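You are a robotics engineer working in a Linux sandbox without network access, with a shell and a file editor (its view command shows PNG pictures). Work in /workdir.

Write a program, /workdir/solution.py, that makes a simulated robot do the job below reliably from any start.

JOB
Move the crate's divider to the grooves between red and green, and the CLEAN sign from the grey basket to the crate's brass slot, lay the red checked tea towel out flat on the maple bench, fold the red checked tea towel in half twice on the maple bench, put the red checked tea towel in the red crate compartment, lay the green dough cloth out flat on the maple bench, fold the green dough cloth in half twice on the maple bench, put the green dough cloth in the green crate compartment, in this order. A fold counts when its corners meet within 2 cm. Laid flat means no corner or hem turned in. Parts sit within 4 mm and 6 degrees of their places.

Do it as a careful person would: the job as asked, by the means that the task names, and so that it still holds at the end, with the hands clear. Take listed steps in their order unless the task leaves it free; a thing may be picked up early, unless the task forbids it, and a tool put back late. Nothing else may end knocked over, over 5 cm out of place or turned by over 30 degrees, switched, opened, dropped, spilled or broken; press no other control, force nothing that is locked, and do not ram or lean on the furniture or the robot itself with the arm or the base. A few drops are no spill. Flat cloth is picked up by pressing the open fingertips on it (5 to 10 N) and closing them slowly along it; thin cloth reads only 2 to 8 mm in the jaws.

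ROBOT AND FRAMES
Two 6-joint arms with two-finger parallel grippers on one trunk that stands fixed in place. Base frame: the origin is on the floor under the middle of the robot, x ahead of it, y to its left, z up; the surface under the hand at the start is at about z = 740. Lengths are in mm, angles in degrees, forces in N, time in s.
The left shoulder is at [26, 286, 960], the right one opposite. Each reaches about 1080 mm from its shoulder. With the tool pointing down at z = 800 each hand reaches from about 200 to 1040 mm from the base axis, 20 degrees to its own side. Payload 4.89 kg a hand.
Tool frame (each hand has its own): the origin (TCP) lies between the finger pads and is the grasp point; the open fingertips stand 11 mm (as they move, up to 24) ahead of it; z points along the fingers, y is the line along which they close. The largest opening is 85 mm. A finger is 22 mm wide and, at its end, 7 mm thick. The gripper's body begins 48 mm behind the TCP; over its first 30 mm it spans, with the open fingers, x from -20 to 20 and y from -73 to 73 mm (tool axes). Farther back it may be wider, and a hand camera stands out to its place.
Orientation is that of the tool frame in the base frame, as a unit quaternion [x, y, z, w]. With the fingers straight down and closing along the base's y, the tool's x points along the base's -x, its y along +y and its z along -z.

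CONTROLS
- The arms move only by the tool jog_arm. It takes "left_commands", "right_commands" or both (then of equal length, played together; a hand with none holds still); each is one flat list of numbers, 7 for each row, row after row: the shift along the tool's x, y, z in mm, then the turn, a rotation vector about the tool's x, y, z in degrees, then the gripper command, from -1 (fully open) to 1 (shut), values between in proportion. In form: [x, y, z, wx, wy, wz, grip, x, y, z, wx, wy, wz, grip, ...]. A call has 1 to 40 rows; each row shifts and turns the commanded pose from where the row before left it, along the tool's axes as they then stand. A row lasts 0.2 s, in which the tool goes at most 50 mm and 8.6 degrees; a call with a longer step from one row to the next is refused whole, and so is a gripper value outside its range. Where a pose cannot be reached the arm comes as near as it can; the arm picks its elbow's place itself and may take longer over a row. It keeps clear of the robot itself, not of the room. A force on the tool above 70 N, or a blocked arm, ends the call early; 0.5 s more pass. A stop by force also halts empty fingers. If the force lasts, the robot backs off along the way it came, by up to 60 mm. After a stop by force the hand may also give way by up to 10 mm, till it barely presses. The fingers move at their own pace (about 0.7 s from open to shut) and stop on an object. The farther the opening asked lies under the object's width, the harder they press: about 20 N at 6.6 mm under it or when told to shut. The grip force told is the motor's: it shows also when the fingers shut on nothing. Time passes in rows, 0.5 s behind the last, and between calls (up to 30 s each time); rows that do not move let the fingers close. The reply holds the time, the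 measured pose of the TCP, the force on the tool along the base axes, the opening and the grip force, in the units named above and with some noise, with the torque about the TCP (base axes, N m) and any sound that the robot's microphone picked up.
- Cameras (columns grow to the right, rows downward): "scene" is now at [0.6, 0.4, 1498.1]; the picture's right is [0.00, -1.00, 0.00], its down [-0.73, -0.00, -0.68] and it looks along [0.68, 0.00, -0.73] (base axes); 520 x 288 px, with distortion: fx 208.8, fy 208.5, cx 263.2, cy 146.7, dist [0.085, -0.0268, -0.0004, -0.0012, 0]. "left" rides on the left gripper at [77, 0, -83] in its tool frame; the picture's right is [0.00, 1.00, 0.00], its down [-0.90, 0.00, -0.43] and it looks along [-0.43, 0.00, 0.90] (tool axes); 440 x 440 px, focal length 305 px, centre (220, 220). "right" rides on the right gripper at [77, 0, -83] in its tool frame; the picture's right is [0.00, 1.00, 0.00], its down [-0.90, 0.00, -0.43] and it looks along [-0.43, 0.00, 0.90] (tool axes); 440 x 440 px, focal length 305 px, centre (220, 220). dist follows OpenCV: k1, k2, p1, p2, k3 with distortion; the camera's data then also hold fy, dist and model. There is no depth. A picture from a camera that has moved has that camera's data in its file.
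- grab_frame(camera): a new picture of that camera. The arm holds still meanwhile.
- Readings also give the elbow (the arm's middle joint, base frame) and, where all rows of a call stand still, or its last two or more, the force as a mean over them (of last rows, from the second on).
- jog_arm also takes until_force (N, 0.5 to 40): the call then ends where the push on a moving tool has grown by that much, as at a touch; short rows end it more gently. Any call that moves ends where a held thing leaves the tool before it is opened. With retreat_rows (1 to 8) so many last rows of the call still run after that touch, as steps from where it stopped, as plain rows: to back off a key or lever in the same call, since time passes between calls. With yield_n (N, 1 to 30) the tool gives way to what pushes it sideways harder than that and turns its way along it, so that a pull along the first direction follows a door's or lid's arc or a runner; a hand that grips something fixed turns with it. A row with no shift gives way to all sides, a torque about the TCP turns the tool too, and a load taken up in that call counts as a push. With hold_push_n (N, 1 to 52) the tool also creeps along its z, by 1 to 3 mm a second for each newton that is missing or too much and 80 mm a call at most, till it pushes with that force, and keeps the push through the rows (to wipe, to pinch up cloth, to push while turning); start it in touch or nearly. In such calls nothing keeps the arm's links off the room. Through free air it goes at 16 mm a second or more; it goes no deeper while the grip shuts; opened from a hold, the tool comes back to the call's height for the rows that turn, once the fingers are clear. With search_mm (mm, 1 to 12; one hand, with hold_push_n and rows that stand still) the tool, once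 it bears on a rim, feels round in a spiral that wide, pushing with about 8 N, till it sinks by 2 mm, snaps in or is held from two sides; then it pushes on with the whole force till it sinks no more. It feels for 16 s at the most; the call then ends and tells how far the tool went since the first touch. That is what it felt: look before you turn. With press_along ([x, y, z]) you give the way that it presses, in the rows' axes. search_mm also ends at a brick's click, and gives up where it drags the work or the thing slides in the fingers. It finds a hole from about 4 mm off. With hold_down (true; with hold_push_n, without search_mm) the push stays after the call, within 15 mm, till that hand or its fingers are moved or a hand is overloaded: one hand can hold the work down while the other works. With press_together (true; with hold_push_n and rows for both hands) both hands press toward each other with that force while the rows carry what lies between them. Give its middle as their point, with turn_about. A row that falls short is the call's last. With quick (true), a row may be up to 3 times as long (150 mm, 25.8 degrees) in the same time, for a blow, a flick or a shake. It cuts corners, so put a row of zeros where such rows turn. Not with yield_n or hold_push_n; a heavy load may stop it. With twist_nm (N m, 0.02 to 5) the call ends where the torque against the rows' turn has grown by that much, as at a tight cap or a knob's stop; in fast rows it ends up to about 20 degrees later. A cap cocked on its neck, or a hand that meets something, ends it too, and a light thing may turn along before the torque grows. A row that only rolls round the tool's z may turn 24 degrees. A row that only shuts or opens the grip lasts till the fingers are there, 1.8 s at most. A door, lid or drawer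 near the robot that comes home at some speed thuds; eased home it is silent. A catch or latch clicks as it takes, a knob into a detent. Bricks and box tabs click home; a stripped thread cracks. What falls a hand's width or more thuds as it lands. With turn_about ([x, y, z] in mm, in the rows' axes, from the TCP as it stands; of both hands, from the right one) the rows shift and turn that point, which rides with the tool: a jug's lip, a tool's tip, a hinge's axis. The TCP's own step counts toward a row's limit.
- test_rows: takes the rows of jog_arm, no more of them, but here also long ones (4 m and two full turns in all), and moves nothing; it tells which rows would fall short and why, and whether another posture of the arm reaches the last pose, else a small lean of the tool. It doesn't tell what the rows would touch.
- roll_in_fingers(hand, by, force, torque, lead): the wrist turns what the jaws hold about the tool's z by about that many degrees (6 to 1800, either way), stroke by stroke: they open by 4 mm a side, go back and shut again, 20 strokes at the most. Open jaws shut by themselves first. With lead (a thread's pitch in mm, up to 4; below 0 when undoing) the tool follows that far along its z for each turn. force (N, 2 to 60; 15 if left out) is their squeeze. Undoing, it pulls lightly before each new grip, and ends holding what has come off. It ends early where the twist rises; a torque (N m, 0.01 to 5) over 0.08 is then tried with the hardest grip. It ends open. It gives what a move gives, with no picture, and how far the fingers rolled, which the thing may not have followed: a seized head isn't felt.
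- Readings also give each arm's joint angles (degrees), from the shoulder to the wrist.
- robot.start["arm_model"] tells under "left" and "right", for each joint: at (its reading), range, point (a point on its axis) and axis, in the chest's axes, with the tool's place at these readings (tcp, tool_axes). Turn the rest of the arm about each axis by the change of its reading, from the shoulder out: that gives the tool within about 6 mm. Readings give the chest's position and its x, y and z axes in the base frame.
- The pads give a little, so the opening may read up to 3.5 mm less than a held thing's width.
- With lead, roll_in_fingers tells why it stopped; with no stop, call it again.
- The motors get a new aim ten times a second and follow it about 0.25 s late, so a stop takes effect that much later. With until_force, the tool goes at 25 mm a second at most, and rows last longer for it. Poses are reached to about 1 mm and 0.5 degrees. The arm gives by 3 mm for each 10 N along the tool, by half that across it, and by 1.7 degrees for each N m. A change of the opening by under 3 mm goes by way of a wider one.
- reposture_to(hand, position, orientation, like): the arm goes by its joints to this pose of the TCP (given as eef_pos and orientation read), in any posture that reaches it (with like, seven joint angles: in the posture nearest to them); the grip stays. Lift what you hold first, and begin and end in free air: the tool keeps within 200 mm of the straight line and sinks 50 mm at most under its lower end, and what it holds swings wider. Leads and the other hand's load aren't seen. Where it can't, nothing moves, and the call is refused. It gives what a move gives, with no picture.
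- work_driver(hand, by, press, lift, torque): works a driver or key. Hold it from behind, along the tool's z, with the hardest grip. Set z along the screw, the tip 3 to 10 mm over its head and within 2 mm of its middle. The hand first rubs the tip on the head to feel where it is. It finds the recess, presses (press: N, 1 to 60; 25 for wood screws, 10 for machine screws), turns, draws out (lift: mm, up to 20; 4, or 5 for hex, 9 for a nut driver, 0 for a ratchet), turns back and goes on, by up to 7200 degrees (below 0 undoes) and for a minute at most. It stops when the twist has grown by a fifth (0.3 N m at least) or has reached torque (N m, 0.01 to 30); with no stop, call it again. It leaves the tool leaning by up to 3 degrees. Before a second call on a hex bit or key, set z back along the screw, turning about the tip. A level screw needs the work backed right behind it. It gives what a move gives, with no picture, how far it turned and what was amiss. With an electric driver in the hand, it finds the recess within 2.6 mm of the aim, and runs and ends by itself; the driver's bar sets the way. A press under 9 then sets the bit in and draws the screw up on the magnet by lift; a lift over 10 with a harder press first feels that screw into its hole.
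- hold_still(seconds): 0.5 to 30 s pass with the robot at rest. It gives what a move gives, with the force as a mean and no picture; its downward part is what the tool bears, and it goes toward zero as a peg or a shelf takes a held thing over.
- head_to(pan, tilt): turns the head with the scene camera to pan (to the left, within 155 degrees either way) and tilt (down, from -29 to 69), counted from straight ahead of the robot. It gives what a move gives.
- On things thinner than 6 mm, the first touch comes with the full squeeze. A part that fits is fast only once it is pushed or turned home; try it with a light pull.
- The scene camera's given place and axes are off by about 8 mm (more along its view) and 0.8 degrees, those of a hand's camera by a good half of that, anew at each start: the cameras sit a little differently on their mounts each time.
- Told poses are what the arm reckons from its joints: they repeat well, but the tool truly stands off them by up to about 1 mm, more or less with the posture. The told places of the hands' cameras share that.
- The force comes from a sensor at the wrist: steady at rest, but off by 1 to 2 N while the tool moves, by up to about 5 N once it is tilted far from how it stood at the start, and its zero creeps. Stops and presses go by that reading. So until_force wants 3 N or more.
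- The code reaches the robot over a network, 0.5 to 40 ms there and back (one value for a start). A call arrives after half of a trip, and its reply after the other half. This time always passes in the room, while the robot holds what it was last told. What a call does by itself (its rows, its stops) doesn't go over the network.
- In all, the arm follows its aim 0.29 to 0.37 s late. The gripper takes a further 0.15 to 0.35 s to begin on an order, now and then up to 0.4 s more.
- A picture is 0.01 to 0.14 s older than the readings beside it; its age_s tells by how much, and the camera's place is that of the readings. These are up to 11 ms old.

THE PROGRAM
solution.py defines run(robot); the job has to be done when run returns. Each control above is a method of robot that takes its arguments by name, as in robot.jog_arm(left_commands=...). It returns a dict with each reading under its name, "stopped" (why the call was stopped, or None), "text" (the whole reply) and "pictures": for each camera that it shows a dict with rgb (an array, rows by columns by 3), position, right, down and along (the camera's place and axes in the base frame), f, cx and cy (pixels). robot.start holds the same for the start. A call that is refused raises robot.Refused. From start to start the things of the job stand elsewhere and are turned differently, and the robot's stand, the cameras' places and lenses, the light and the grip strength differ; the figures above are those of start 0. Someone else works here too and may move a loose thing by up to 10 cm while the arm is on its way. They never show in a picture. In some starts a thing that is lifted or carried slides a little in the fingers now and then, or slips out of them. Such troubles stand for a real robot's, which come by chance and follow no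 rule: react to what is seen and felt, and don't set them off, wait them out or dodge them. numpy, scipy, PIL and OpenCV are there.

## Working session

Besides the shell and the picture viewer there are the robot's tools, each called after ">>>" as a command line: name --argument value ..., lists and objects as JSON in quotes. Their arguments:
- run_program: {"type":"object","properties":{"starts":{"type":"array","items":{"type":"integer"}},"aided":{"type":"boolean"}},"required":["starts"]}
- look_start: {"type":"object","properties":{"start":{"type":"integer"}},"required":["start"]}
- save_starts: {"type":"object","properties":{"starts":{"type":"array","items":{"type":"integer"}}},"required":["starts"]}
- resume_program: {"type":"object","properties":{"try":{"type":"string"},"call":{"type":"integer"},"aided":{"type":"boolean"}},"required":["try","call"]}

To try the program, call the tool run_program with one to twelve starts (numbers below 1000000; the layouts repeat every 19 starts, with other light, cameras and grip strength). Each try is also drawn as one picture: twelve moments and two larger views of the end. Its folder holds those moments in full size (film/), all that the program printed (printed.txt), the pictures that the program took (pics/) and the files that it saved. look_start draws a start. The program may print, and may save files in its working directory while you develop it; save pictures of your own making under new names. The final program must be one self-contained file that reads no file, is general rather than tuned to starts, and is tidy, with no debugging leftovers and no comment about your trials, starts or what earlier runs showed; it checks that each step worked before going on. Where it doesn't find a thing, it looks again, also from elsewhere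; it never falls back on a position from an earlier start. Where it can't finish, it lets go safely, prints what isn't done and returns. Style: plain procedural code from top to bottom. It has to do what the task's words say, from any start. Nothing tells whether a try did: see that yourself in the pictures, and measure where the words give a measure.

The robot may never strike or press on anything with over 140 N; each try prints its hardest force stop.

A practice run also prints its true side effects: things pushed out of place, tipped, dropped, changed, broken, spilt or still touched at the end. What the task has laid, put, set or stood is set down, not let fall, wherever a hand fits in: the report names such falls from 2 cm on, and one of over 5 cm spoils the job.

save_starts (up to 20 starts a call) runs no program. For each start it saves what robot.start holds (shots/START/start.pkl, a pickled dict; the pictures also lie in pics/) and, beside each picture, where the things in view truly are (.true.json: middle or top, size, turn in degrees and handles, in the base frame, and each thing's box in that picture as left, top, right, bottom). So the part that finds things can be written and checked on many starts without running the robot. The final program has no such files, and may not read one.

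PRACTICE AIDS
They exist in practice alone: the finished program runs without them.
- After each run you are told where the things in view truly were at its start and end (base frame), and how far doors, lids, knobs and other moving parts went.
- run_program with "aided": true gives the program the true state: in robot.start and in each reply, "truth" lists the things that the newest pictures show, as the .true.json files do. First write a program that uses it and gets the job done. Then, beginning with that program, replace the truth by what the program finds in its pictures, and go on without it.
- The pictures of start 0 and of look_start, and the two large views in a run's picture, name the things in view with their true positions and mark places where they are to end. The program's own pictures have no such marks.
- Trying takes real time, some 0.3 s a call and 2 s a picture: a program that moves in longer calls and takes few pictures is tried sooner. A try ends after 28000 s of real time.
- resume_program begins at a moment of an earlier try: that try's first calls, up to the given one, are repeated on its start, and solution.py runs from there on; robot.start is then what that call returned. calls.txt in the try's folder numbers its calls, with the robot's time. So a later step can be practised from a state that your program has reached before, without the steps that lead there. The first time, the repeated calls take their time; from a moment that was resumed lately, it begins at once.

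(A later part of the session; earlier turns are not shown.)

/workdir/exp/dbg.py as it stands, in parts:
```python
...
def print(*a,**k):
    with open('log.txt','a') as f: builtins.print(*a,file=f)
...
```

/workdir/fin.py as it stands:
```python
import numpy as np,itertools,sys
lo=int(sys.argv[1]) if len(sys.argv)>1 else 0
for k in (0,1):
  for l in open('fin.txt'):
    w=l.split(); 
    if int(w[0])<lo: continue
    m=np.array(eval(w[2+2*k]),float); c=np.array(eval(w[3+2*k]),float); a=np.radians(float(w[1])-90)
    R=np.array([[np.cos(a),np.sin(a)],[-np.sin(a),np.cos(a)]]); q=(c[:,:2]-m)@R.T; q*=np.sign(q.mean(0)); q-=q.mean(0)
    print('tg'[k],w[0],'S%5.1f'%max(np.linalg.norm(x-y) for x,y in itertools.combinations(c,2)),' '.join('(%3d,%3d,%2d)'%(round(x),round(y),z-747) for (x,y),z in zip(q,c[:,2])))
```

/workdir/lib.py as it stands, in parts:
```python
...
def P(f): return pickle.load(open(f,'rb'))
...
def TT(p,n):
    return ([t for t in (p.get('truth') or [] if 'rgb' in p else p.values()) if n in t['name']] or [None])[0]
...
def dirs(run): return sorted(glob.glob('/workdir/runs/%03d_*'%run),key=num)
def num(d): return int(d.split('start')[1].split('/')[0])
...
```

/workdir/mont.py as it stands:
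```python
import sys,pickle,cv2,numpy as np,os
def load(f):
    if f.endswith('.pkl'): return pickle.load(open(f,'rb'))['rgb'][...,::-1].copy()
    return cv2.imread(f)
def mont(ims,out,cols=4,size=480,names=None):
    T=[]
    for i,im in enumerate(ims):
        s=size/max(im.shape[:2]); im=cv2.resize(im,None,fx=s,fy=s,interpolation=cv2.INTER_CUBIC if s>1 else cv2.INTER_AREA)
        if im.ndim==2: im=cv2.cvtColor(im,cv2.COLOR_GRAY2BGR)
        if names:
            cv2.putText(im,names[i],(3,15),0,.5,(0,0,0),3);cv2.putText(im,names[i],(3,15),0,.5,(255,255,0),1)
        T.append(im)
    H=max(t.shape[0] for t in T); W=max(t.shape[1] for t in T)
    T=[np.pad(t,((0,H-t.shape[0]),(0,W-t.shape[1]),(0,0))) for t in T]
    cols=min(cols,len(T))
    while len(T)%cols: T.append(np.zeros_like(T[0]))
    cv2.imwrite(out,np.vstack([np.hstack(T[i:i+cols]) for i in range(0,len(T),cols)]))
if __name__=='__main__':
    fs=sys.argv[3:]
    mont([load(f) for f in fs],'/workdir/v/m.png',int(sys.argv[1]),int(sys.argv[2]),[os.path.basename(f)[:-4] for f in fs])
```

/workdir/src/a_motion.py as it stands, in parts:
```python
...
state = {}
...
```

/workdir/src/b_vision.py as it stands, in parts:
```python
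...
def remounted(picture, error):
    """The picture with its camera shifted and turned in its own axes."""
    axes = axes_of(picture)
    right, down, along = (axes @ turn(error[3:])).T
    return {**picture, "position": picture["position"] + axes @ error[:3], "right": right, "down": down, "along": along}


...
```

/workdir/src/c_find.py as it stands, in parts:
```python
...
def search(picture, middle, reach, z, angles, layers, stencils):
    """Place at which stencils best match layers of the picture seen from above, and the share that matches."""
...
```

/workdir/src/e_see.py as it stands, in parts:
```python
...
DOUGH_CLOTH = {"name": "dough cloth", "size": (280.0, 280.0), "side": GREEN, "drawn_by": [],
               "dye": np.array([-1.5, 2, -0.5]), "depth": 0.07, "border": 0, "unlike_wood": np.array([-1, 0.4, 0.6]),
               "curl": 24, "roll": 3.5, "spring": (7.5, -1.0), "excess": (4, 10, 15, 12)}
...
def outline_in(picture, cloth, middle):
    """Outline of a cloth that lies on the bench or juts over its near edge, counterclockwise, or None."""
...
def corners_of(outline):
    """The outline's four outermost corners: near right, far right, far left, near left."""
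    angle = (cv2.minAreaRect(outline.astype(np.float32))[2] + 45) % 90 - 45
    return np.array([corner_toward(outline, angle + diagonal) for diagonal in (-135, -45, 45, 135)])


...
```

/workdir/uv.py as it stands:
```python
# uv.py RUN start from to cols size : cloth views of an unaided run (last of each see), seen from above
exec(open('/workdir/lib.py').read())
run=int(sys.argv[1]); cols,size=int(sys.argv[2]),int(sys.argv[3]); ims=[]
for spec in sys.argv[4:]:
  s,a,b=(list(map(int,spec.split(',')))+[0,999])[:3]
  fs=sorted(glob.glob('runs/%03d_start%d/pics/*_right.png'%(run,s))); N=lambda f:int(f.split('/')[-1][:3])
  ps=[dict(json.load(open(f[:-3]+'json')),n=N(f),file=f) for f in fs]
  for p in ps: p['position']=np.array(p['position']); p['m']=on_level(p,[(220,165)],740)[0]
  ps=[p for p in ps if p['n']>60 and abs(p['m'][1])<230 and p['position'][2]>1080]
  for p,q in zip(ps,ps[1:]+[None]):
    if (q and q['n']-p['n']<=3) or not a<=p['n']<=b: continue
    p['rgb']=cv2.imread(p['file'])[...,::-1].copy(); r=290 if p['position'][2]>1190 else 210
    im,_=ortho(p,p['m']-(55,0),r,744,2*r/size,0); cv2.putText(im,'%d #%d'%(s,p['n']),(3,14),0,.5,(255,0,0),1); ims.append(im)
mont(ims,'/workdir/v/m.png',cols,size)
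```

View /workdir/v/m.png

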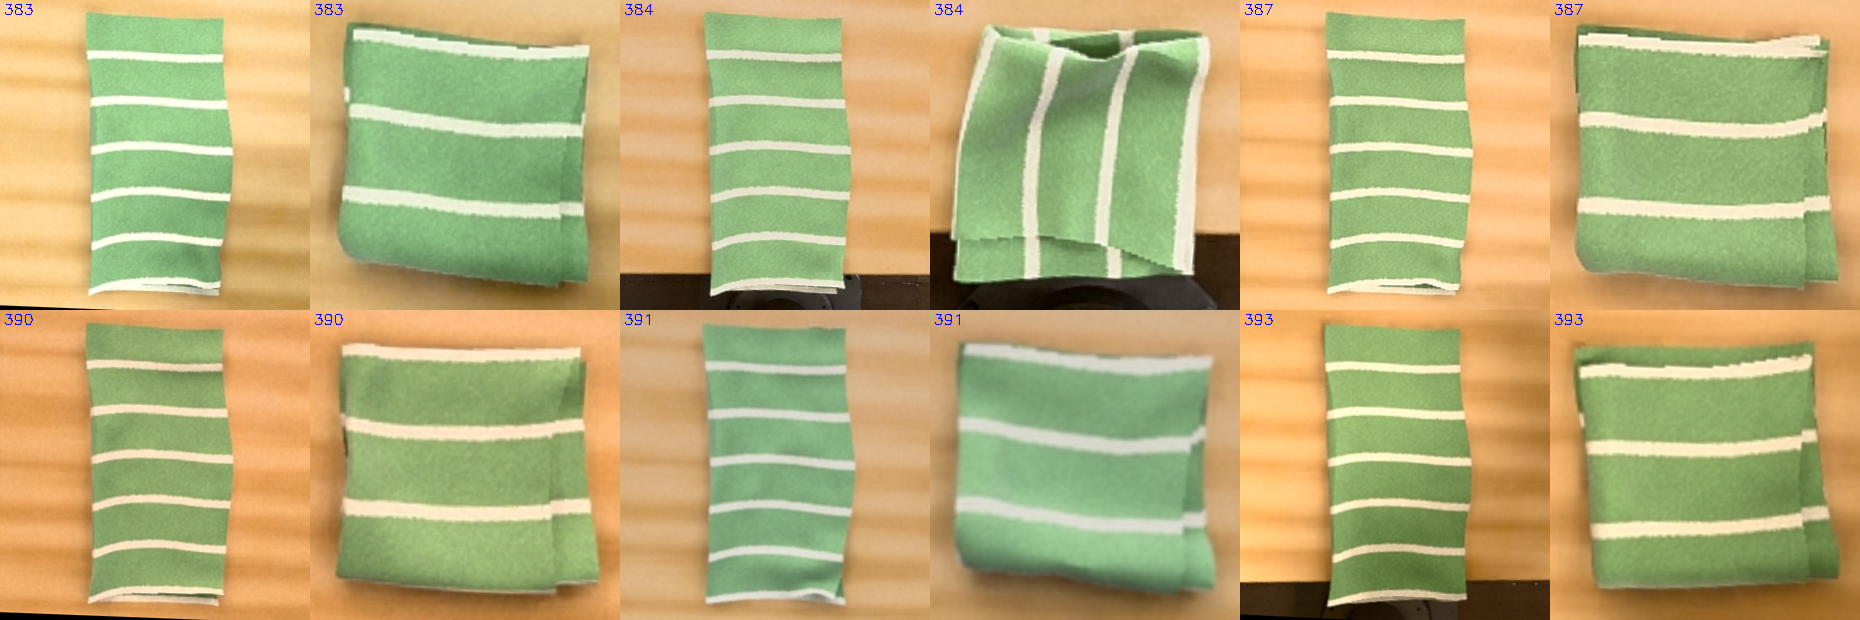

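```bash
cd /workdir && cat f2d.py; ls -d runs/0[56]* | cut -c6-8 | uniq -c | tr '\n' ' '; for r in 56 57 58 59 60 61 62 63 64 65 66; do echo -n "$r:$(ls runs/0${r}_*/p*right.pkl 2>/dev/null | wc -l) "; done; echo; grep -h '"curl": 24' runs/0{56,57,58,59,60,61,62,63,64,65,66}_*/solution.py | uniq -c; python3 f2d.py dough 59 62
```

```text
# f2d.py tea|dough RUNS : where the error of fold 2 comes from
exec(open('/workdir/lib.py').read())
name=sys.argv[1]; cl=TOWEL if name=='tea' else DOUGH_CLOTH; rows=[]
I=lambda v:'(%3d,%3d)'%tuple(np.round(v[:2]))
for run in map(int,sys.argv[2:]):
  for d in dirs(run):
    ps=[P(f) for f in sorted(glob.glob(d+'/p*right.pkl'))]
    for i,p in enumerate(ps):
      if 'turn_over' not in p['who'] or (name=='tea')==bool(p['state']['filled']): continue
      b=ps[i-1]; a=next((q for q in ps[i+1:] if 'see' in q['who']),None)
      if a is None or not(TT(b,name) and TT(p,name) and TT(a,name)): continue
      state.update(b['state']); br=remounted(b,state['mounts']['right']); c=corners_of(outline_in(br,cl,state['cloth']))
      B,M,A=(np.array(TT(q,name)['own_corners']) for q in (b,p,a)); o=np.argsort(B[:,0]); n,f=o[:2],o[2:]
      if np.ptp(B[:,1])>40: continue
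      seen=corner_near(remounted(p,state['mounts']['right']),cl,c[1]-(7,0),-45)
      jut=state['bench'][0]-B[n,0].mean()
      r=[c[0]-B[n,:2].mean(0),seen-M[f,:2].mean(0),A[f].mean(0)[:2]-M[f].mean(0)[:2],A[n].mean(0)[:2]-seen,(A[n].mean(0)-A[f].mean(0))[:2]]
      rows.append(np.ravel(r))
      print(run,num(d),n[np.argsort(B[n,2])],state['lay'],'jut %2d len %3d'%(jut,B[f,0].mean()-B[n,0].mean()),'near',I(r[0]),'seen',I(r[1]),'slid',I(r[2]),'land',I(r[3]),'tb',I(r[4]),'pre',I(M[f].mean(0)-B[f].mean(0)))
print('mean',np.mean(rows,0).round(1)); print('sd',np.std(rows,0).round(1))
      8 050      10 051       8 052       8 053      12 054      12 055      12 056      12 057       1 058      12 059      12 061      12 062      10 063       1 064      12 065      12 066      12 067      12 068      12 069 56:253 57:428 58:13 59:301 60:0 61:0 62:224 63:171 64:6 65:0 66:171 
     25 DOUGH_CLOTH = {"name": "dough cloth", "size": (280.0, 280.0), "side": GREEN, "curl": 24, "roll": 3.5,
     59 DOUGH_CLOTH = {"name": "dough cloth", "size": (280.0, 280.0), "side": GREEN, "curl": 24, "roll": 3.5, "creep": 3,
     12 DOUGH_CLOTH = {"name": "dough cloth", "size": (280.0, 280.0), "side": GREEN, "curl": 24, "roll": 3.5, "creep": 3, "drawn_by": [],
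59 114 [0 3] 0 jut 12 len 275 near ( -3, -2) seen (  1, -1) slid (  8, -1) land (  9,  1) tb (  2,  0) pre ( -8,  6)
59 117 [0 3] 0 jut 13 len 277 near (  0, -8) seen (  4, -6) slid ( -4,  2) land ( -2,  2) tb (  6, -6) pre ( -8, 10)
59 118 [0 3] 0 jut 13 len 277 near ( -2, -6) seen (  1, -3) slid ( 10,  0) land ( 11,  2) tb (  1,  0) pre (-10, -6)
59 119 [0 3] 0 jut 17 len 278 near (  1, -5) seen (  1, -4) slid ( 12,  0) land (  8,  2) tb ( -2, -2) pre ( -7,  6)
59 120 [0 3] 0 jut 13 len 278 near ( -3, -2) seen (  3, -4) slid ( 13,  0) land ( 12,  1) tb (  2, -4) pre (-11,  2)
59 121 [0 3] 0 jut 10 len 275 near ( -4, -8) seen (  3, -4) slid (  4, -1) land (  7,  8) tb (  6,  4) pre (-10,  6)
59 125 [0 3] 0 jut 18 len 277 near (  1, -4) seen (  2, -5) slid ( -1, -2) land (  0, -4) tb (  4, -7) pre (-10,  9)
59 127 [0 3] 0 jut 17 len 275 near ( -2, -3) seen (  1, -6) slid (  4,  0) land (  5,  0) tb (  2, -6) pre ( -7,  3)
59 129 [0 3] 0 jut 14 len 275 near ( -4, -8) seen (  2, -9) slid ( -3, -3) land (  2,  4) tb (  7, -2) pre ( -9, 10)
59 131 [0 3] 0 jut 16 len 278 near (  0, -6) seen (  3, -6) slid (  9, -1) land (  9, -1) tb (  3, -6) pre (-10,  8)
mean [-1.6 -5.1  2.  -5.   5.2 -0.7  6.2  1.5  3.  -2.8]
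sd [1.7 2.3 1.1 1.9 5.9 1.4 4.5 3.  2.6 3.5]grep: runs/060_*/solution.py: No such file or directory
```

```bash
cd /workdir && cat > st.py <<'E'
# st.py tea|dough RUNS : layer offsets (toward open side, along) through the stages
exec(open('/workdir/lib.py').read())
name=sys.argv[1]; rows=[]
for run in map(int,sys.argv[2:]):
  for d in dirs(run):
    ps=[P(f) for f in sorted(glob.glob(d+'/p*right.pkl'))]
    for i,p in enumerate(ps):
      if 'turn_over' not in p['who'] or (name=='tea')==bool(p['state']['filled']): continue
      pre=[q for q in ps[:i] if 'see' in q['who']][-2:]; post=[q for q in ps[i+1:] if 'see' in q['who']][:2]
      if len(post)<2 or not all(TT(q,name) for q in pre+post): continue
      C=[np.array(TT(q,name)['own_corners']) for q in pre+post]; B=C[1]
      if np.ptp(B[:,1])>40 or np.ptp(C[0][:,1])>60 or np.ptp(C[3][:,1])>40: continue
      o=np.argsort(B[:,0]); n,f=o[:2],o[2:]; n=n[np.argsort(C[0][n,2])]; f=f[np.argsort(C[0][f,2])]
      r=[]
      for k,c in enumerate(C):
        dirn=np.array([0,-1,0]) if k<3 else np.array([-1,0,0])
        r+=[(c[f[1]]-c[f[0]])@dirn,(c[n[1]]-c[n[0]])@dirn]+([(c[n].mean(0)-c[f].mean(0))@dirn] if k>1 else [])
      rows.append(r); print(run,num(d),n,' '.join('%3d'%round(x)+('  |' if j in(1,3,6) else '') for j,x in enumerate(r)))
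print('mean',np.mean(rows,0).round(1)); print('sd',np.std(rows,0).round(1))
E
python3 st.py dough 56 57 59; python3 fin.py 340 | grep "^g"| head -30
```

```text
57 104 [0 3]   9 -10  |   9 -10  |   9 -11   4  |   9 -11   5
57 106 [0 3]  10  -4  |  10  -3  |   7  -4   6  |   6  -5   6
57 107 [3 2]   2   7  |   2   8  |   0   6  -8  |   0   6  -8
57 112 [0 3]  11   3  |  11   3  |   9   0   2  |  -8   3  32
59 114 [0 3]   7   0  |   6  -1  |   5  -2   0  |   6  -4   2
59 117 [0 3]  12   7  |  12   7  |  10   6   6  |  10   6   5
59 118 [0 3]  10   4  |   9   4  |   9   2   0  |   9   0   2
59 119 [0 3]  11   1  |  11   0  |   9   1   2  |   9  -1   2
59 120 [0 3]   9   1  |  10   3  |   8   1   4  |   8  -1   4
59 121 [0 3]   8   4  |   8   5  |   5   2  -4  |   5  -5   0
59 125 [0 3]  13   2  |  13   2  |  12   0   7  |  11  -2   8
59 129 [0 3]  14   5  |  14   5  |  13   6   2  |  12   4   2
59 131 [0 3]  12   1  |  12   1  |  11  -1   6  |  11  -2   6
mean [ 9.8  1.6  9.8  1.8  8.2  0.5  1.9  6.8 -0.9  5.1]
sd [3.  4.4 3.  4.5 3.3 4.4 4.2 5.2 4.7 8.7]
g 370 S  9.9 (  1,  4, 5) ( -2, -4, 0) ( -1,  1, 2) (  1,  0, 3)
g 371 S  9.2 ( -2,  2, 5) ( -1, -4, 0) (  4,  4, 2) ( -1, -2, 3)
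g 372 S 19.3 ( -5,  8, 5) (  2, -9, 0) (  2,  2, 1) (  1, -1, 3)
g 373 S 20.1 ( -5, 10, 7) (  2, -7, 0) (  5, -3, 2) ( -2,  0, 2)
g 374 S 10.7 ( -4,  2, 8) (  3,  0, 0) (  3,  2, 1) ( -2, -3, 3)
g 375 S 12.4 ( -1,  6, 6) (  0, -5, 0) (  1,  1, 2) (  1, -2, 3)
g 376 S 17.1 (  4, -1, 8) ( -8, -3, 0) ( -4,  4, 2) (  9,  0, 0)
g 377 S 15.4 (  6, -1, 8) ( -7, -3, 0) ( -4,  3, 2) (  6,  2, 0)
g 378 S  9.3 ( -3,  3, 7) (  2, -1, 0) (  2,  1, 2) ( -1, -3, 3)
g 379 S 10.2 (  0,  3, 8) ( -2, -3, 0) ( -1,  1, 2) (  4, -2, 2)
g 380 S  9.3 ( -1,  4, 6) (  2, -3, 0) (  2,  1, 2) ( -2, -2, 3)
g 381 S 22.0 ( -2,  0, 7) ( -6, -9, 0) ( -4,  6, 0) ( 13,  3, 1)
g 383 S 10.7 (  0,  3, 8) (  1, -4, 0) (  0,  2, 2) (  0, -1, 3)
g 384 S 16.3 ( -1, -2,13) ( -6, -4, 0) ( -1,  3, 2) (  8,  3, 2)
g 385 S 13.4 ( -2,  5, 8) (  0, -5, 0) (  0,  2, 2) (  2, -2, 4)
g 386 S 12.3 ( -7,  4, 5) (  2, -3, 0) (  2,  3, 1) (  3, -4, 3)
g 387 S 16.6 ( -3,  2,15) (  0, -4, 0) ( -1,  4, 2) (  3, -3, 2)
g 388 S 11.2 ( -3,  5, 6) (  2, -3, 0) (  1,  3, 1) (  1, -5, 3)
g 389 S 14.0 (  4,  3, 0) (  1,  1, 2) (  1,  1, 3) ( -7, -4, 5)
g 390 S 15.7 (  5, -2, 4) ( -9, -2, 0) ( -3,  3, 2) (  7,  1, 0)
g 391 S 25.1 ( -5, 12, 6) (  2,-12, 0) (  0,  3, 1) (  3, -3, 4)
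g 392 S 12.7 ( -4,  3, 8) (  3, -5, 0) (  4,  2, 2) ( -3,  0, 3)
g 393 S 18.2 ( -9,  1, 8) (  7, -5, 0) (  5,  4, 2) ( -3,  1, 4)
```

```bash
cd /workdir && for s in 389 390; do awk '{d=$2-t; t=$2; if($4=="jog_arm") printf "%.1f ",d; else printf "[%d] ",$1}' runs/069_start$s/calls.txt; echo; echo; done; python3 uv.py 69 8 235 389
```

```text
2.2 [2] 3.2 [4] [5] 2.8 [7] [8] 1.8 [10] [11] 2.8 [13] [14] 4.3 1.6 1.2 1.6 1.2 2.6 [21] 1.4 [23] 4.1 2.4 1.2 1.6 2.2 [29] 1.2 8.6 1.7 2.1 1.2 1.2 1.4 2.7 1.0 3.6 1.6 1.4 2.3 1.4 2.6 [45] 6.0 [47] 2.3 1.8 1.4 1.6 1.8 5.6 2.2 [55] 1.8 3.0 1.6 1.2 1.4 2.8 1.0 3.8 [64] 2.8 2.6 [67] 2.7 1.6 1.4 1.6 1.4 2.6 [74] 1.4 [76] 5.1 11.4 1.4 4.8 7.6 4.8 0.9 2.9 1.0 7.8 3.9 2.2 [89] 3.2 [91] 1.9 [93] 4.1 8.0 1.4 4.0 4.8 1.0 7.2 1.0 4.0 [103] 3.5 9.2 1.4 3.4 4.2 2.0 3.0 [111] 1.7 [113] 2.8 1.8 3.0 2.8 [118] 1.9 [120] 4.1 3.8 5.0 [124] [125] 1.8 1.4 1.4 2.2 1.4 1.4 2.0 3.6 [134] 4.1 1.8 3.2 1.1 2.6 [140] 2.9 [142] 4.5 3.8 6.4 4.6 1.3 2.0 2.4 [150] 2.4 2.2 [153] 5.1 6.0 1.4 4.4 3.8 5.0 1.2 1.6 1.2 3.2 2.2 [165] 3.1 [167] 4.1 10.4 1.3 3.6 4.6 1.0 8.0 1.0 4.0 [177] 3.3 10.2 1.4 2.4 3.4 1.4 3.0 [185] 3.1 14.2 1.4 4.2 4.6 1.0 7.4 4.0 [194] 3.7 7.1 1.4 3.8 4.7 1.0 7.6 1.1 3.8 [204] 3.3 9.3 1.4 2.4 3.4 1.4 3.0 [212] 1.9 [214] 2.9 1.8 3.0 1.0 2.6 [220] 4.3 3.8 5.0 [224] [225] 1.9 1.3 1.4 2.0 1.4 1.4 2.0 3.6 [234] 4.1 1.8 3.0 1.0 2.4 [240] 3.2 [242] 4.5 3.8 6.0 4.0 1.4 2.0 2.4 [250] 2.3 2.4 [253] 2.9 1.6 1.4 1.7 1.4 2.6 [260] 1.5 [262] 2.5 2.1 [265] 2.8 1.6 1.4 1.7 1.3 2.5 [272] 1.4 [274] 2.2 

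2.3 [2] 3.4 [4] [5] 2.9 [7] [8] 2.1 [10] [11] 2.9 [13] [14] 4.6 1.7 1.5 2.2 1.3 2.7 [21] 1.7 [23] 4.0 2.5 1.5 1.8 2.3 [29] 1.4 8.7 1.7 2.2 1.7 1.3 1.3 2.6 1.1 3.6 1.7 1.5 1.9 1.4 2.7 [45] 6.3 [47] 1.9 1.9 1.5 1.7 2.0 5.7 2.3 [55] 1.9 3.3 1.4 1.3 1.3 2.8 1.1 4.0 [64] 2.8 2.6 [67] 2.8 1.7 1.6 1.3 1.3 2.7 [74] 1.4 [76] 5.0 6.7 1.5 5.0 7.3 5.0 1.1 1.9 1.3 8.0 1.1 3.7 2.4 [90] 3.3 [92] 2.1 [94] 4.0 6.0 1.5 4.1 4.9 1.2 7.0 4.1 [103] 3.4 6.4 1.5 3.5 4.3 2.3 3.1 [111] 2.1 [113] 3.1 1.9 3.1 2.9 [118] 2.0 [120] 4.2 3.9 5.2 [124] [125] 2.0 1.5 1.5 2.4 1.5 1.5 2.1 4.0 [134] 4.2 1.9 3.4 3.0 [139] 3.2 [141] 4.6 4.0 6.5 4.7 1.5 2.1 2.6 [149] 2.4 2.3 [152] 4.9 9.4 1.5 4.5 4.1 5.2 1.3 2.6 1.3 3.5 2.4 [164] 3.3 [166] 4.4 5.0 1.5 3.7 4.7 1.2 8.0 1.1 3.9 [176] 3.5 7.1 1.5 2.6 3.5 1.5 3.1 [184] 2.8 1.9 3.1 3.0 [189] 4.4 3.9 5.1 [193] [194] 2.0 1.5 1.5 2.1 1.5 1.6 2.1 3.7 [203] 4.0 1.9 3.1 2.7 [208] 3.2 [210] 4.6 3.9 6.2 4.1 1.5 2.2 2.5 [218] 2.4 2.4 [221] 3.0 1.7 1.5 1.4 1.3 2.5 [228] 3.2 1.7 1.5 2.3 2.2 2.9 [235] 1.6 [237] 2.6 2.3 [240] 2.9 1.7 1.3 1.7 1.8 2.7 [247] 1.5 [249] 2.1 
```

View /workdir/v/m.png

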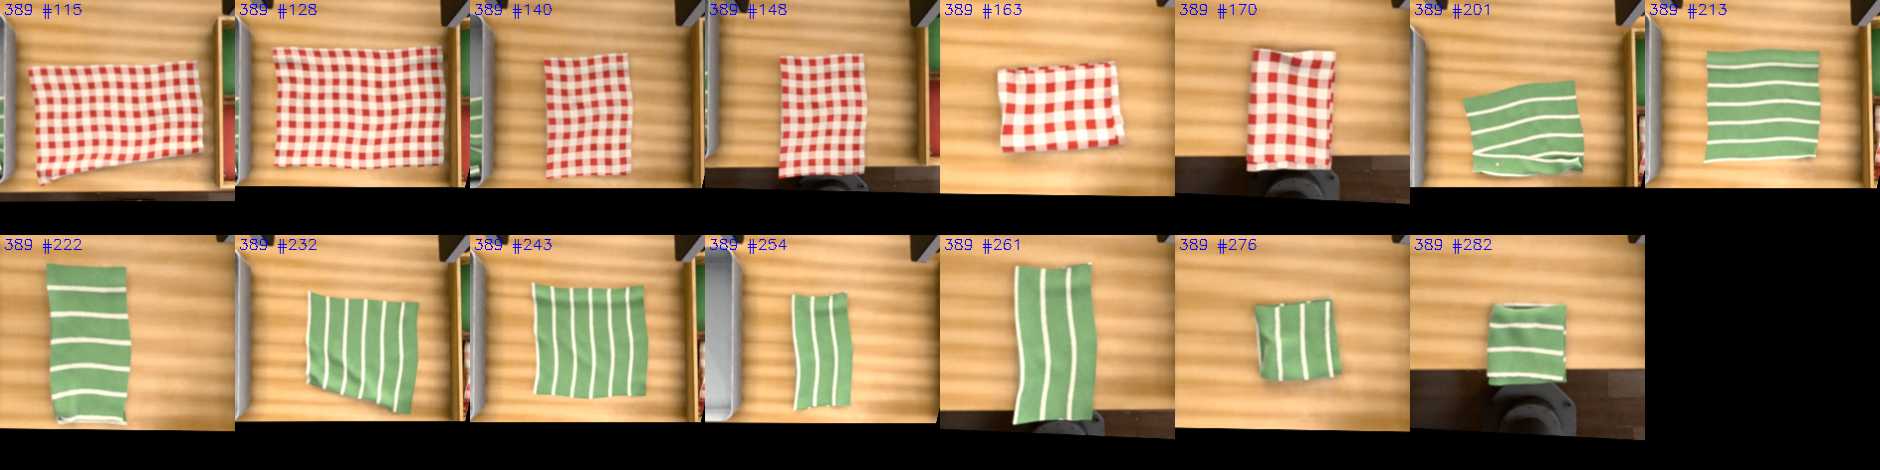

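```bash
cd /workdir && for d in runs/069_*; do echo -n "$(basename $d) $(stat -c %y $d/solution.py | cut -c12-19) $(stat -c %y $d/pics/002_scene.png | cut -c12-19) $(stat -c %y $d/film.png | cut -c12-19); "; done; echo; cat exp/c4.py; cat exp/e34.py; ls exp
```

```text
069_start382 06:52:41 00:00:00 00:00:00; 069_start383 06:51:25 00:00:00 00:00:00; 069_start384 06:52:40 00:00:00 00:00:00; 069_start385 06:52:40 00:00:00 00:00:00; 069_start386 06:51:25 00:00:00 00:00:00; 069_start387 06:52:40 00:00:00 00:00:00; 069_start388 06:51:24 00:00:00 00:00:00; 069_start389 06:52:42 00:00:00 00:00:00; 069_start390 06:52:38 00:00:00 00:00:00; 069_start391 06:51:27 00:00:00 00:00:00; 069_start392 06:51:25 00:00:00 00:00:00; 069_start393 06:51:27 00:00:00 00:00:00; 
K={'inset':45}
def C(cloth): return np.array(T(cloth['name'])['own_corners'])
def spread(cloth):
    c=C(cloth); return round(max(gap(a,b) for a in c for b in c))
def seed(): return int(abs(sum(state['robot'].start['left_eef_pos'])*10))
def v3(v): return '(%d,%d,%d)'%tuple(np.round(v))
def head(tag,cloth): return '== %s %s #%d t=%.0f'%(tag,cloth['name'][:3],D['calls'],state['reply']['clock'])
def order(cloth):
    c=C(cloth); i=np.argsort(c[:,0]); n=sorted(i[:2],key=lambda k:c[k,1]); f=sorted(i[2:],key=lambda k:c[k,1])
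    state['order']=[int(k) for k in (f[0],f[1],n[1],n[0])]
def layers(cloth):
    c=C(cloth)[state['order']]; return 'far%s near%s tb%s'%(v3(c[1]-c[0]),v3(c[2]-c[3]),v3((c[3]+c[2]-c[0]-c[1])/2))
def tr(tag,cloth,cam='right'):
    snap(cam); print('==   ',tag,'#%d'%D['calls'],*[v3(c-(0,0,740)) for c in C(cloth)[state['order']]],'S',spread(cloth),[opening(h) for h in HANDS])
def sd(r): return r is not None and ' '.join('%d'%x for x in sides_of(r))
def watch():
    def after(name,g):
        f=globals()[name]
        def w(*a,**k):
            r=f(*a,**k)
            try:
                if D['truth']: g(r,*a)
                elif name not in('see','pinch'): print('== %s #%d t=%.0f'%(name,D['calls'],state['reply']['clock']),sd(r) if isinstance(r,np.ndarray) else r)
            except Exception as e: print('## watch',name,repr(e))
            return r
        globals()[name]=w
    def seen(o,cloth,dist):
        if dist==500 and o is not None: D.setdefault('lays',[]).append('%d/%d%s'%(T(cloth['name'])['lies_open']*100,T(cloth['name'])['top_z']-740,D.pop('op',''))); order(cloth)
    after('see',seen)
    after('pinch',lambda r,g,*a:D.update(op=D.get('op','')+('' if r else 'x')))
    after('lay_flat',lambda r,c:print(head('flat',c),*D.pop('lays')))
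    after('fold_once',lambda r,c,q:print(head('F1',c),sd(r),layers(c).split(' tb')[0]))
    after('jut_out',lambda r,c,q,s,j:print('  J',D['calls'],r is not None and r.round().tolist(),layers(c),spread(c)))
    after('clamp',lambda r,g,n:print('  CL' if r else '== CLAMP FAILED',D['calls'],[opening(h) for h in g]))
    after('fold_again',lambda r,c,q:print(head('F2',c),sd(r),layers(c),'S',spread(c)))
    after('stow',lambda r,c,q:print(head('ST',c),r,layers(c),'S',spread(c),'top',T(c['name'])['top_z']))
    after('peel',lambda r,g:print('== peel',r,[opening(h) for h in g],D.pop('op','')))
    for n in ('move_divider','move_sign','measure_edge','put_back'): after(n,lambda r,n=n:print('  --',n,D['calls'],state['reply']['clock'],state['bench']))
def note(cloth,t,q):
    if D['truth']: c=C(cloth)[state['order']]; print('  AIM',D['calls'],t['right']-q[1],t['left']-q[2],'true-seen',c[:2,:2].mean(0)-t['right'])
def trace_all(cloth):
    f=follow
    def g(steps,speed,**k):
        n=K.get('every',99)
        for i in range(0,len(steps),n):
            f(steps[i:i+n],speed,**k); snap('right'); p,R=pose('right'); c=(C(cloth)[state['order']]-p-R[:,2]*24)@R
            print('   ',sys._getframe(1).f_code.co_name,D['calls'],layers(cloth),'| tool',*[v3(x) for x in c if abs(x[2])<70 and abs(x[1])<70],opening('right'))
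    globals()['follow']=g
def dump_towel():
    for _ in range(3):
        travel({"right": parked("right")}, OPEN); g=basket_grips(find('basket'),TOWEL)
        if pinch(g,42,FLOOR+3): break
    w=state['work']; k=moved(g,state['crate'][:2]+(-40,60))
    follow([over(g,0,0,170),over(moved(g,.6*middle_of(g)+.4*w),0,0,330),over(k,0,0,400),over(k,0,0,370)],200)
    set_jaws({'left':60},rest=0); travel({'left':parked('left')}); k=moved({'right':k['right']},state['crate'][:2]+(0,-30))
    follow([over(k,0,0,480),over(k,0,0,150)],240); set_jaws({'right':60},rest=0)
def capped(n):
    f=edge_grips
    def g(*a):
        if len(D.get('lays',[]))>n: print('== TOO MANY',*D['lays']); raise RuntimeError('cap')
        return f(*a)
    globals()['edge_grips']=g
@guarded
def run(robot):
    robot=dwake(robot); D['verbose']=False; watch()
    f=follow
    def g(steps,speed,**k):
        r=f(steps,speed,**k); w=sys._getframe(1).f_code.co_name
        if w=='lay_out' and speed in(180,90): print('  lay',speed,[opening(h) for h in steps[0]],r)
        return r
    globals()['follow']=g
    isf=is_folded
    def h(c,cloth,folds,lee):
        r=isf(c,cloth,folds,lee)
        if state['reply']['clock']>400 and not r and lee<20: raise RuntimeError('time cap')
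        return r
    globals()['is_folded']=h
    capped(5)
    survey(); plan_room(); slide('crate',state['aside']['crate']); measure_edge()
    put_away(TOWEL); put_away(DOUGH_CLOTH)
an9.py
base0.py
c1.py
c2.py
c3.py
c4.py
dbg.py
e1.py
e10.py
e11.py
e12.py
e13.py
e14.py
e15.py
e16.py
e17.py
e18.py
e19.py
e2.py
e20.py
e21.py
e22.py
e23.py
e24.py
e25.py
e26.py
e27.py
e28.py
e29.py
e3.py
e30.py
e31.py
e32.py
e33.py
e34.py
e35.py
e36.py
e37.py
e38.py
e4.py
e5.py
e6.py
e7.py
e8.py
e9.py
r.py
```

```bash
cd /workdir && for f in runs/0{5,6}*/log.txt; do x=$(grep -h "== peel" $f | sed 's/== peel //' | tr '\n' ';'); [ -n "$x" ] && echo "$(echo $f | cut -c6-18) $x"; done | tail -24; cat exp/e33.py; cat one.sh; python3 pk2.py 69 t 310 385 384 391
```

```text
057_start103/ True [2.8, 3.2] x;
057_start104/ True [2.4, 2.4] ;True [2.4] ;True [2.0] ;
057_start106/ True [2.4] ;True [1.6] x;
057_start107/ True [2.4] ;True [2.1] x;True [2.1, 2.4] ;
057_start108/ True [2.4] ;True [2.8] ;
057_start110/ True [2.8] ;True [1.8] ;
057_start111/ True [1.6] ;True [2.4] ;
057_start112/ False [40.6] xxxx;True [2.3, 2.3] ;
057_start113/ True [1.9] ;False [40.0] xxxx;
059_start123/ True [2.3] ;True [1.7] xxxx;
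real_run=run
@guarded
def run(robot):
    robot=dwake(robot); D['verbose']=False; watch(); spy('ease_divider_in','feel_sign_in','is_seated','find_plate','take')
    forced=[[('dou',2)],[('tea',2)],[('dou',2)],[('tea',1)]][seed()%4]; print('== VAR',forced)
    f=follow
    def g(steps,speed,**k):
        r=f(steps,speed,**k); w=sys._getframe(1).f_code.co_name
        if w=='carry' and speed==120: snap('right'); print('  hang',opening('right'))
        if w=='clamp' and speed==80: snap('right'); print('  shut',[opening(h) for h in steps[0]])
        if w=='undo_two_folds' or (w=='lay_out' and speed==180 and 'undo' in sys._getframe(2).f_code.co_name): snap('scene')
        return r
    globals()['follow']=g
    isf=is_folded
    def h(c,cloth,folds,lee):
        r=isf(c,cloth,folds,lee)
        if lee<20 and (cloth['name'][:3],folds) in forced and isf(c,cloth,folds,ROUGHLY): forced.pop(); print('== FORCED',r); return False
        if state['reply']['clock']>800 and not r and lee<20: raise RuntimeError('time cap')
        return r
    globals()['is_folded']=h
    capped(6)
    real_run(robot)
#!/bin/bash
for d in $(ls -d /workdir/runs/$(printf %03d $1)_* | sort -V); do echo "${d##*start}: $(grep -h '^==\|^##\|^Stopped\|Error' $d/log.txt | sed -E "s/ #[0-9]+ t=[0-9]+//; s/^== //; s/(F1|F2|ST) (dou|tea)/\1/; s/'//g; s/ST True .* S /ST S/; s/ top .*//; s/far\(/f(/; s/near\(/n(/" | tr '\n' '|' | cut -c1-${2:-900})"; done
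382  F1 [-54 194 -17 198] F2 [ 91 193 129 192]
383  F1 [ -7 201 -13 201] F2 [-8 -3 -5 11]
384  F1 [ 2 -4  3  0] F2 [ 3 -1 -5 13]
385  F1 [5 2 8 2] F2 [ 0  5  7 17]
386  F1 [-4 -4 -1 -2] F2 [-3 -1 -3  0]
387  F1 [-11   0   8  21] F2 [ 42 -66  69 -33]
388  F1 [-4 -4  1 -2] F2 [-3 -3  0  8]
389  F1 [ 4 -1  4  4] F2 [ 2  4  2 14]
390  F1 [-1 -2  2 -1] F2 [ 0 -1  3 11]
391  F1 [-13  -6  -2  -2] F2 [-4 -3 -2  9]
392  F1 [ 5 -1  5 -1] F2 [-5  5  0 11]
393  F1 [-2 -3  2 -1] F2 [-6  0  0  9]
```

```bash
cd /workdir && cat exp/e31.py exp/e32.py | cut -c1-220; grep -l "peel\|PEEL" runs/0[45]*/log.txt | cut -c6-8 | uniq -c
```

```text
def dump_towel():
    travel({"right": parked("right")}, OPEN)
    g=basket_grips(find('basket'),TOWEL); g={'right':g.get('right') or (world(state['basket'],(-70,60)),tool(90))}
    travel({'left':parked('left')})
    for _ in range(3):
        if pinch(g,42,FLOOR+3): break
    k=moved(g,state['crate'][:2]+(0,-20))
    follow([over(g,0,0,200),over(moved(g,middle_of(g)-(0,150)),0,0,480),over(k,0,0,480),over(k,0,0,330),over(k,0,0,150)],240); set_jaws({'right':60},rest=0)
def cs(tag,cloth):
    snap('right'); c=C(cloth); o=[1,2,3,0] if cloth is DOUGH_CLOTH else [state['order'][i] for i in (1,0,3,2)]
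    if tag=='a12': D['org']=np.array([*c[o[1],:2],740])
    print('==   ',tag,''.join(v3(x-D['org']) for x in c[o]),[opening(h) for h in HANDS])
@guarded
def run(robot):
    robot=dwake(robot); D['verbose']=False; watch(); v=variant(); cl=DOUGH_CLOTH
    rel,cl['roll'],iron=v%3,(3,6)[v//3%2],v//6; print('== VAR rel',rel,'roll',cl['roll'],'iron',iron)
    survey(); plan_room(); slide('crate',state['aside']['crate']); measure_edge()
    travel({"right": parked("right")}, OPEN); slide('basket',state['aside']['basket']); dump_towel()
    ga=gather
    def g2(hands,width,push,pace,drags=None):
        if drags and not iron and sys._getframe(2).f_code.co_name=='fetch': return set_jaws({h:50 for h in hands},rest=0)
        return ga(hands,width,push,pace,drags)
    globals()['gather']=g2
    def ld(grips,lay,height,lean,widths):
        cs('a12',cl); back=way(90-lean)
        def off(g):
            for k,w in enumerate(widths):
                follow([over(g,lay,*(back*(2*i+1)+(0,height)),-lean,w) for i in range(4*k,4*k+4)],70); cs('w%d'%w,cl)
            follow([over(g,lay,lean*.8,height+22,-lean),over(g,lay,lean*1.2,height+80,-lean)],70); cs('off',cl)
        if rel==0: off(grips)
        elif rel==1: off({'left':grips['left']}); off({'right':grips['right']})
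        else:
            follow([over(grips,lay,0,height,-15)],70); cs('up ',cl)
            follow([over(grips,lay,w/2*.97,height+w*.1,-15,w) for w in np.linspace(6,48,8)],70,rest=1); cs('opn',cl)
            follow([over(grips,lay,28,80,-15)],100); cs('off',cl)
    globals()['lay_down']=ld
    fetch(cl); c=fold_once(cl,lay_flat(cl))
    if c is not None: fold_again(cl,c)
@guarded
def run(robot):
    robot=dwake(robot); D['verbose']=False; watch(); v=variant(); cl=DOUGH_CLOTH; capped(4)
    K['facing'],cl['roll']=[(180,4),(0,0),(0,0)][v%3]; K['flip']=(90,-90)[v//6]; print('== VAR',K)
    survey(); plan_room(); slide('crate',state['aside']['crate']); measure_edge()
    travel({"right": parked("right")}, OPEN); slide('basket',state['aside']['basket']); dump_towel(); D.pop('op','')
    h=holds
    def hh(g,*a,**k):
        if k.get('thickest',16)<16: print('==   op',[opening(x) for x in g])
        return h(g,*a,**k)
    globals()['holds']=hh
    fetch(cl); c=fold_once(cl,lay_flat(cl))
    if c is None: c=fold_once(cl,lay_flat(cl))
    if v%3!=2:
        unfold(cl,c); cl['roll']=0; c=fold_once(cl,lay_flat(cl))
    if c is not None: fold_again(cl,c)
      9 057
      1 059
```

```bash
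cd /workdir; cat f1.py; cat pf.py | head -20; grep -n "near -=\|roll" runs/054_*/solution.py | head -3 | cut -c1-200; grep -h -A8 "^def fold_once" $(ls runs/055_*/solution.py | head -1)
```

```text
exec(open('/workdir/lib.py').read())
import re
for run in map(int,sys.argv[1:]):
  for d in dirs(run):
    for l in open(d+'/log.txt'):
        m=re.match(r'== F1 (\w+) #(\d+)',l)
        if not m: continue
        fs=[f for f in sorted(glob.glob(d+'/p*right.pkl')) if int(f[-13:-10])<=int(m[2])]
        n={'tea':'towel','dou':'dough'}[m[1]]
        ts=[TT(q,n) for q in map(P,fs[-4:])]
        c0=np.array([t for t in ts if t and t['lies_open']>.9][-1]['own_corners']); c=np.array(ts[-1]['own_corners'])
        i=np.argsort(c0[:,0]); nn=sorted(i[:2],key=lambda k:c0[k,1]); f=sorted(i[2:],key=lambda k:c0[k,1]); o=[f[0],f[1],nn[1],nn[0]]
        a=c0[o]; b=c[o]; u=unit((a[0]+a[1]-a[2]-a[3])[:2])
        print(run,num(d),m[1],'pred far %.0f near %.0f'%((a[1]-a[0])[:2]@u,(a[2]-a[3])[:2]@u),'z',(a[:,2]-740).round().astype(int),'| far',(b[1]-b[0]).round(),'near',(b[2]-b[3]).round())
# post-fetch towel views: pf.py cols size maxfar RUNS
exec(open('/workdir/lib.py').read())
cols,size,most=map(int,sys.argv[1:4]); ims=[]; fars=[]
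for run in map(int,sys.argv[4:]):
  for d in dirs(run):
    s=num(d); p=None
    if glob.glob(d+'/p*.pkl'):
        for f in sorted(glob.glob(d+'/p*right.pkl')):
            q=P(f)
            if 'see' in q['who']: state.update(q['state']); p=remounted(q,state['mounts']['right']); p['truth']=[TT(p,'tea')]; break
    else:
        for f in sorted(glob.glob(d+'/pics/*_right.json')):
            q=json.load(open(f)); q['position']=np.array(q['position']); n=int(f.split('/')[-1][:3])
            if n>80 and abs(on_level(q,[(220,165)],740)[0][1])<230 and q['position'][2]>1190: p=U(run,s,n); break
    if p is None: continue
    o=outline_in(p,TOWEL,state['cloth'])
    if o is None or area(o)<50000: continue
    sd=sides_of(corners_of(o)).astype(int); fars.append(int(sd[1]))
    if sd[1]>most: continue
    m=(o.min(0)+o.max(0))/2; im,px=ortho(p,m,230,744,460/size,0); cv2.putText(im,'%d %s'%(s,sd),(3,14),0,.5,(0,0,0),1); ims.append(im)
runs/054_start100/solution.py:94:    """The arm's joints in space for a pose, its wrist roll, and how many mm of reach it has to spare."""
runs/054_start100/solution.py:109:    roll = np.degrees(np.arctan2(-orientation[:, 1] @ link, -orientation[:, 0] @ link))
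runs/054_start100/solution.py:111:                (168 - abs(roll)) * 5, (0.9 - abs(fingers @ side)) * 1000)
def fold_once(cloth, corners):
    """Pinch up the flat cloth's middle line, let the halves hang side by side and drag them down together."""
    near, far = (corners[0] + corners[3]) / 2, (corners[1] + corners[2]) / 2
    along = unit(far - near)
    near, far = near - across(along) * cloth["roll"], far - across(along) * cloth["roll"]
    skew = turn(UP * np.clip(0.9 * (corners[1] - corners[2]) @ along - 8, -10, 10))
    grips = {hand: (point, skew @ facing) for hand, (point, facing) in pair(near + along * 14, far - along * 14).items()}
    if not pinch(grips, 40):
        return None
```

```bash
cd /workdir && cat > /tmp/t5.py <<'E'
exec(open('/workdir/lib.py').read())
import re
rows=[]
for run in (45,51,54,55,56,57,59):
  for d in dirs(run):
    log=open(d+'/log.txt').read(); k=0
    for m in re.finditer(r'== F1 dou #(\d+)',log):
        fs=[f for f in sorted(glob.glob(d+'/p*right.pkl')) if int(f[-13:-10])<=int(m[1])]
        qs=list(map(P,fs[-4:])); fl=[q for q in qs if TT(q,'dough') and TT(q,'dough')['lies_open']>.9]
        if not fl or not TT(qs[-1],'dough'): continue
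        q=fl[-1]; c0=np.array(TT(q,'dough')['own_corners']); c=np.array(TT(qs[-1],'dough')['own_corners'])
        state.update(q['state'])
        try: s=corners_of(outline_in(remounted(q,state['mounts']['right']),DOUGH_CLOTH,state['cloth']))
        except Exception as e: continue
        i=np.argsort(c0[:,0]); nn=sorted(i[:2],key=lambda k:c0[k,1]); f=sorted(i[2:],key=lambda k:c0[k,1])
        roll=(0,0)
        if run==55: r=float(re.search(r'roll (\d)',log)[1]); roll=(r,r)
        if run==56: roll=(4 if "'facing': 180" in log and k==0 else 0,0)
        if run>56: roll=(3.5,0)
        k+=1
        on=c0[nn,1].mean()-(s[0,1]+s[3,1])/2+roll[0]; of=c0[f,1].mean()-(s[1,1]+s[2,1])/2+roll[1]
        rows.append((''.join(map(str,nn)),run,num(d),on,c[nn[1],1]-c[nn[0],1],of,c[f[1],1]-c[f[0],1],c[nn[0],0]-c[nn[1],0]))
for key in sorted(set(r[0] for r in rows)):
    R=[r for r in rows if r[0]==key]
    print(key,'NEAR',' '.join('%.1f:%d/%d'%(r[3],r[4],r[7]) for r in sorted(R,key=lambda r:r[3])))
    print(key,'FAR ',' '.join('%.1f:%d'%(r[5],r[6]) for r in sorted(R,key=lambda r:r[5])))
E
python3 /tmp/t5.py
```

```text
01 NEAR 5.3:270/0 5.5:28/-3
01 FAR  2.0:273 2.1:4
21 NEAR -2.2:9/4 -0.5:5/1 -0.5:7/-11 0.1:9/2 0.1:5/1 1.6:4/7 1.9:10/-3
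21 FAR  -2.0:16 -0.5:-3 2.2:-1 2.5:39 2.6:1 3.4:-8 3.8:-7
23 NEAR -1.5:8/-4 0.2:7/1 3.6:7/2
23 FAR  -1.2:4 -0.2:2 0.7:2
30 NEAR -0.2:4/8 0.7:4/13 0.8:4/7 1.1:28/25 1.1:9/9 1.1:7/15 1.4:-2/10 2.0:0/7 2.0:4/11 2.0:1/8 2.1:0/13 2.5:4/5 2.6:8/13 3.0:13/17 3.1:1/12 3.2:4/12 3.2:0/10 3.5:9/20 3.8:2/9 3.9:-1/12 4.2:1/11 4.5:-4/20 4.5:0/16 4.6:4/9 4.9:1/7 5.0:1/11 5.0:-1/7 5.0:1/8 5.1:8/16 5.6:14/17 5.8:0/8 5.8:-3/16 5.8:-6/6 6.0:3/9 6.0:5/8 6.2:-7/14 6.4:-6/16 6.5:7/15 6.6:-4/14 6.8:10/22 6.8:4/13 7.0:5/11 7.2:4/12 7.2:3/14 7.2:4/20 7.7:275/-8 7.8:4/14 8.7:-5/12 9.0:-10/10 9.0:18/28 9.3:-13/16 9.5:11/33 10.0:-15/21 10.2:-1/18 11.1:-1/34
30 FAR  -8.9:254 -3.3:13 -3.0:13 -2.8:14 -2.3:12 -2.0:12 -1.9:8 -1.7:-3 -1.7:13 -1.4:9 -1.2:10 -1.2:10 -1.1:11 -1.0:9 -1.0:5 -0.9:11 -0.9:8 -0.9:11 -0.7:12 -0.7:9 -0.7:14 -0.6:10 -0.5:14 -0.5:7 -0.5:10 -0.4:9 -0.2:13 -0.2:8 -0.2:12 -0.1:12 -0.1:10 -0.0:12 0.0:8 0.0:10 0.0:12 0.2:9 0.3:8 0.3:9 0.5:12 0.5:8 0.7:7 0.8:11 0.8:13 0.8:9 1.8:9 1.8:7 1.9:10 2.4:6 3.0:-4 3.0:6 5.1:-9 5.3:0 6.0:-8 6.5:-11 6.6:-7
32 NEAR 1.8:6/7 2.0:9/8 3.0:6/6 12.2:258/22
32 FAR  -8.1:45 2.0:8 2.5:6 8.5:279
```

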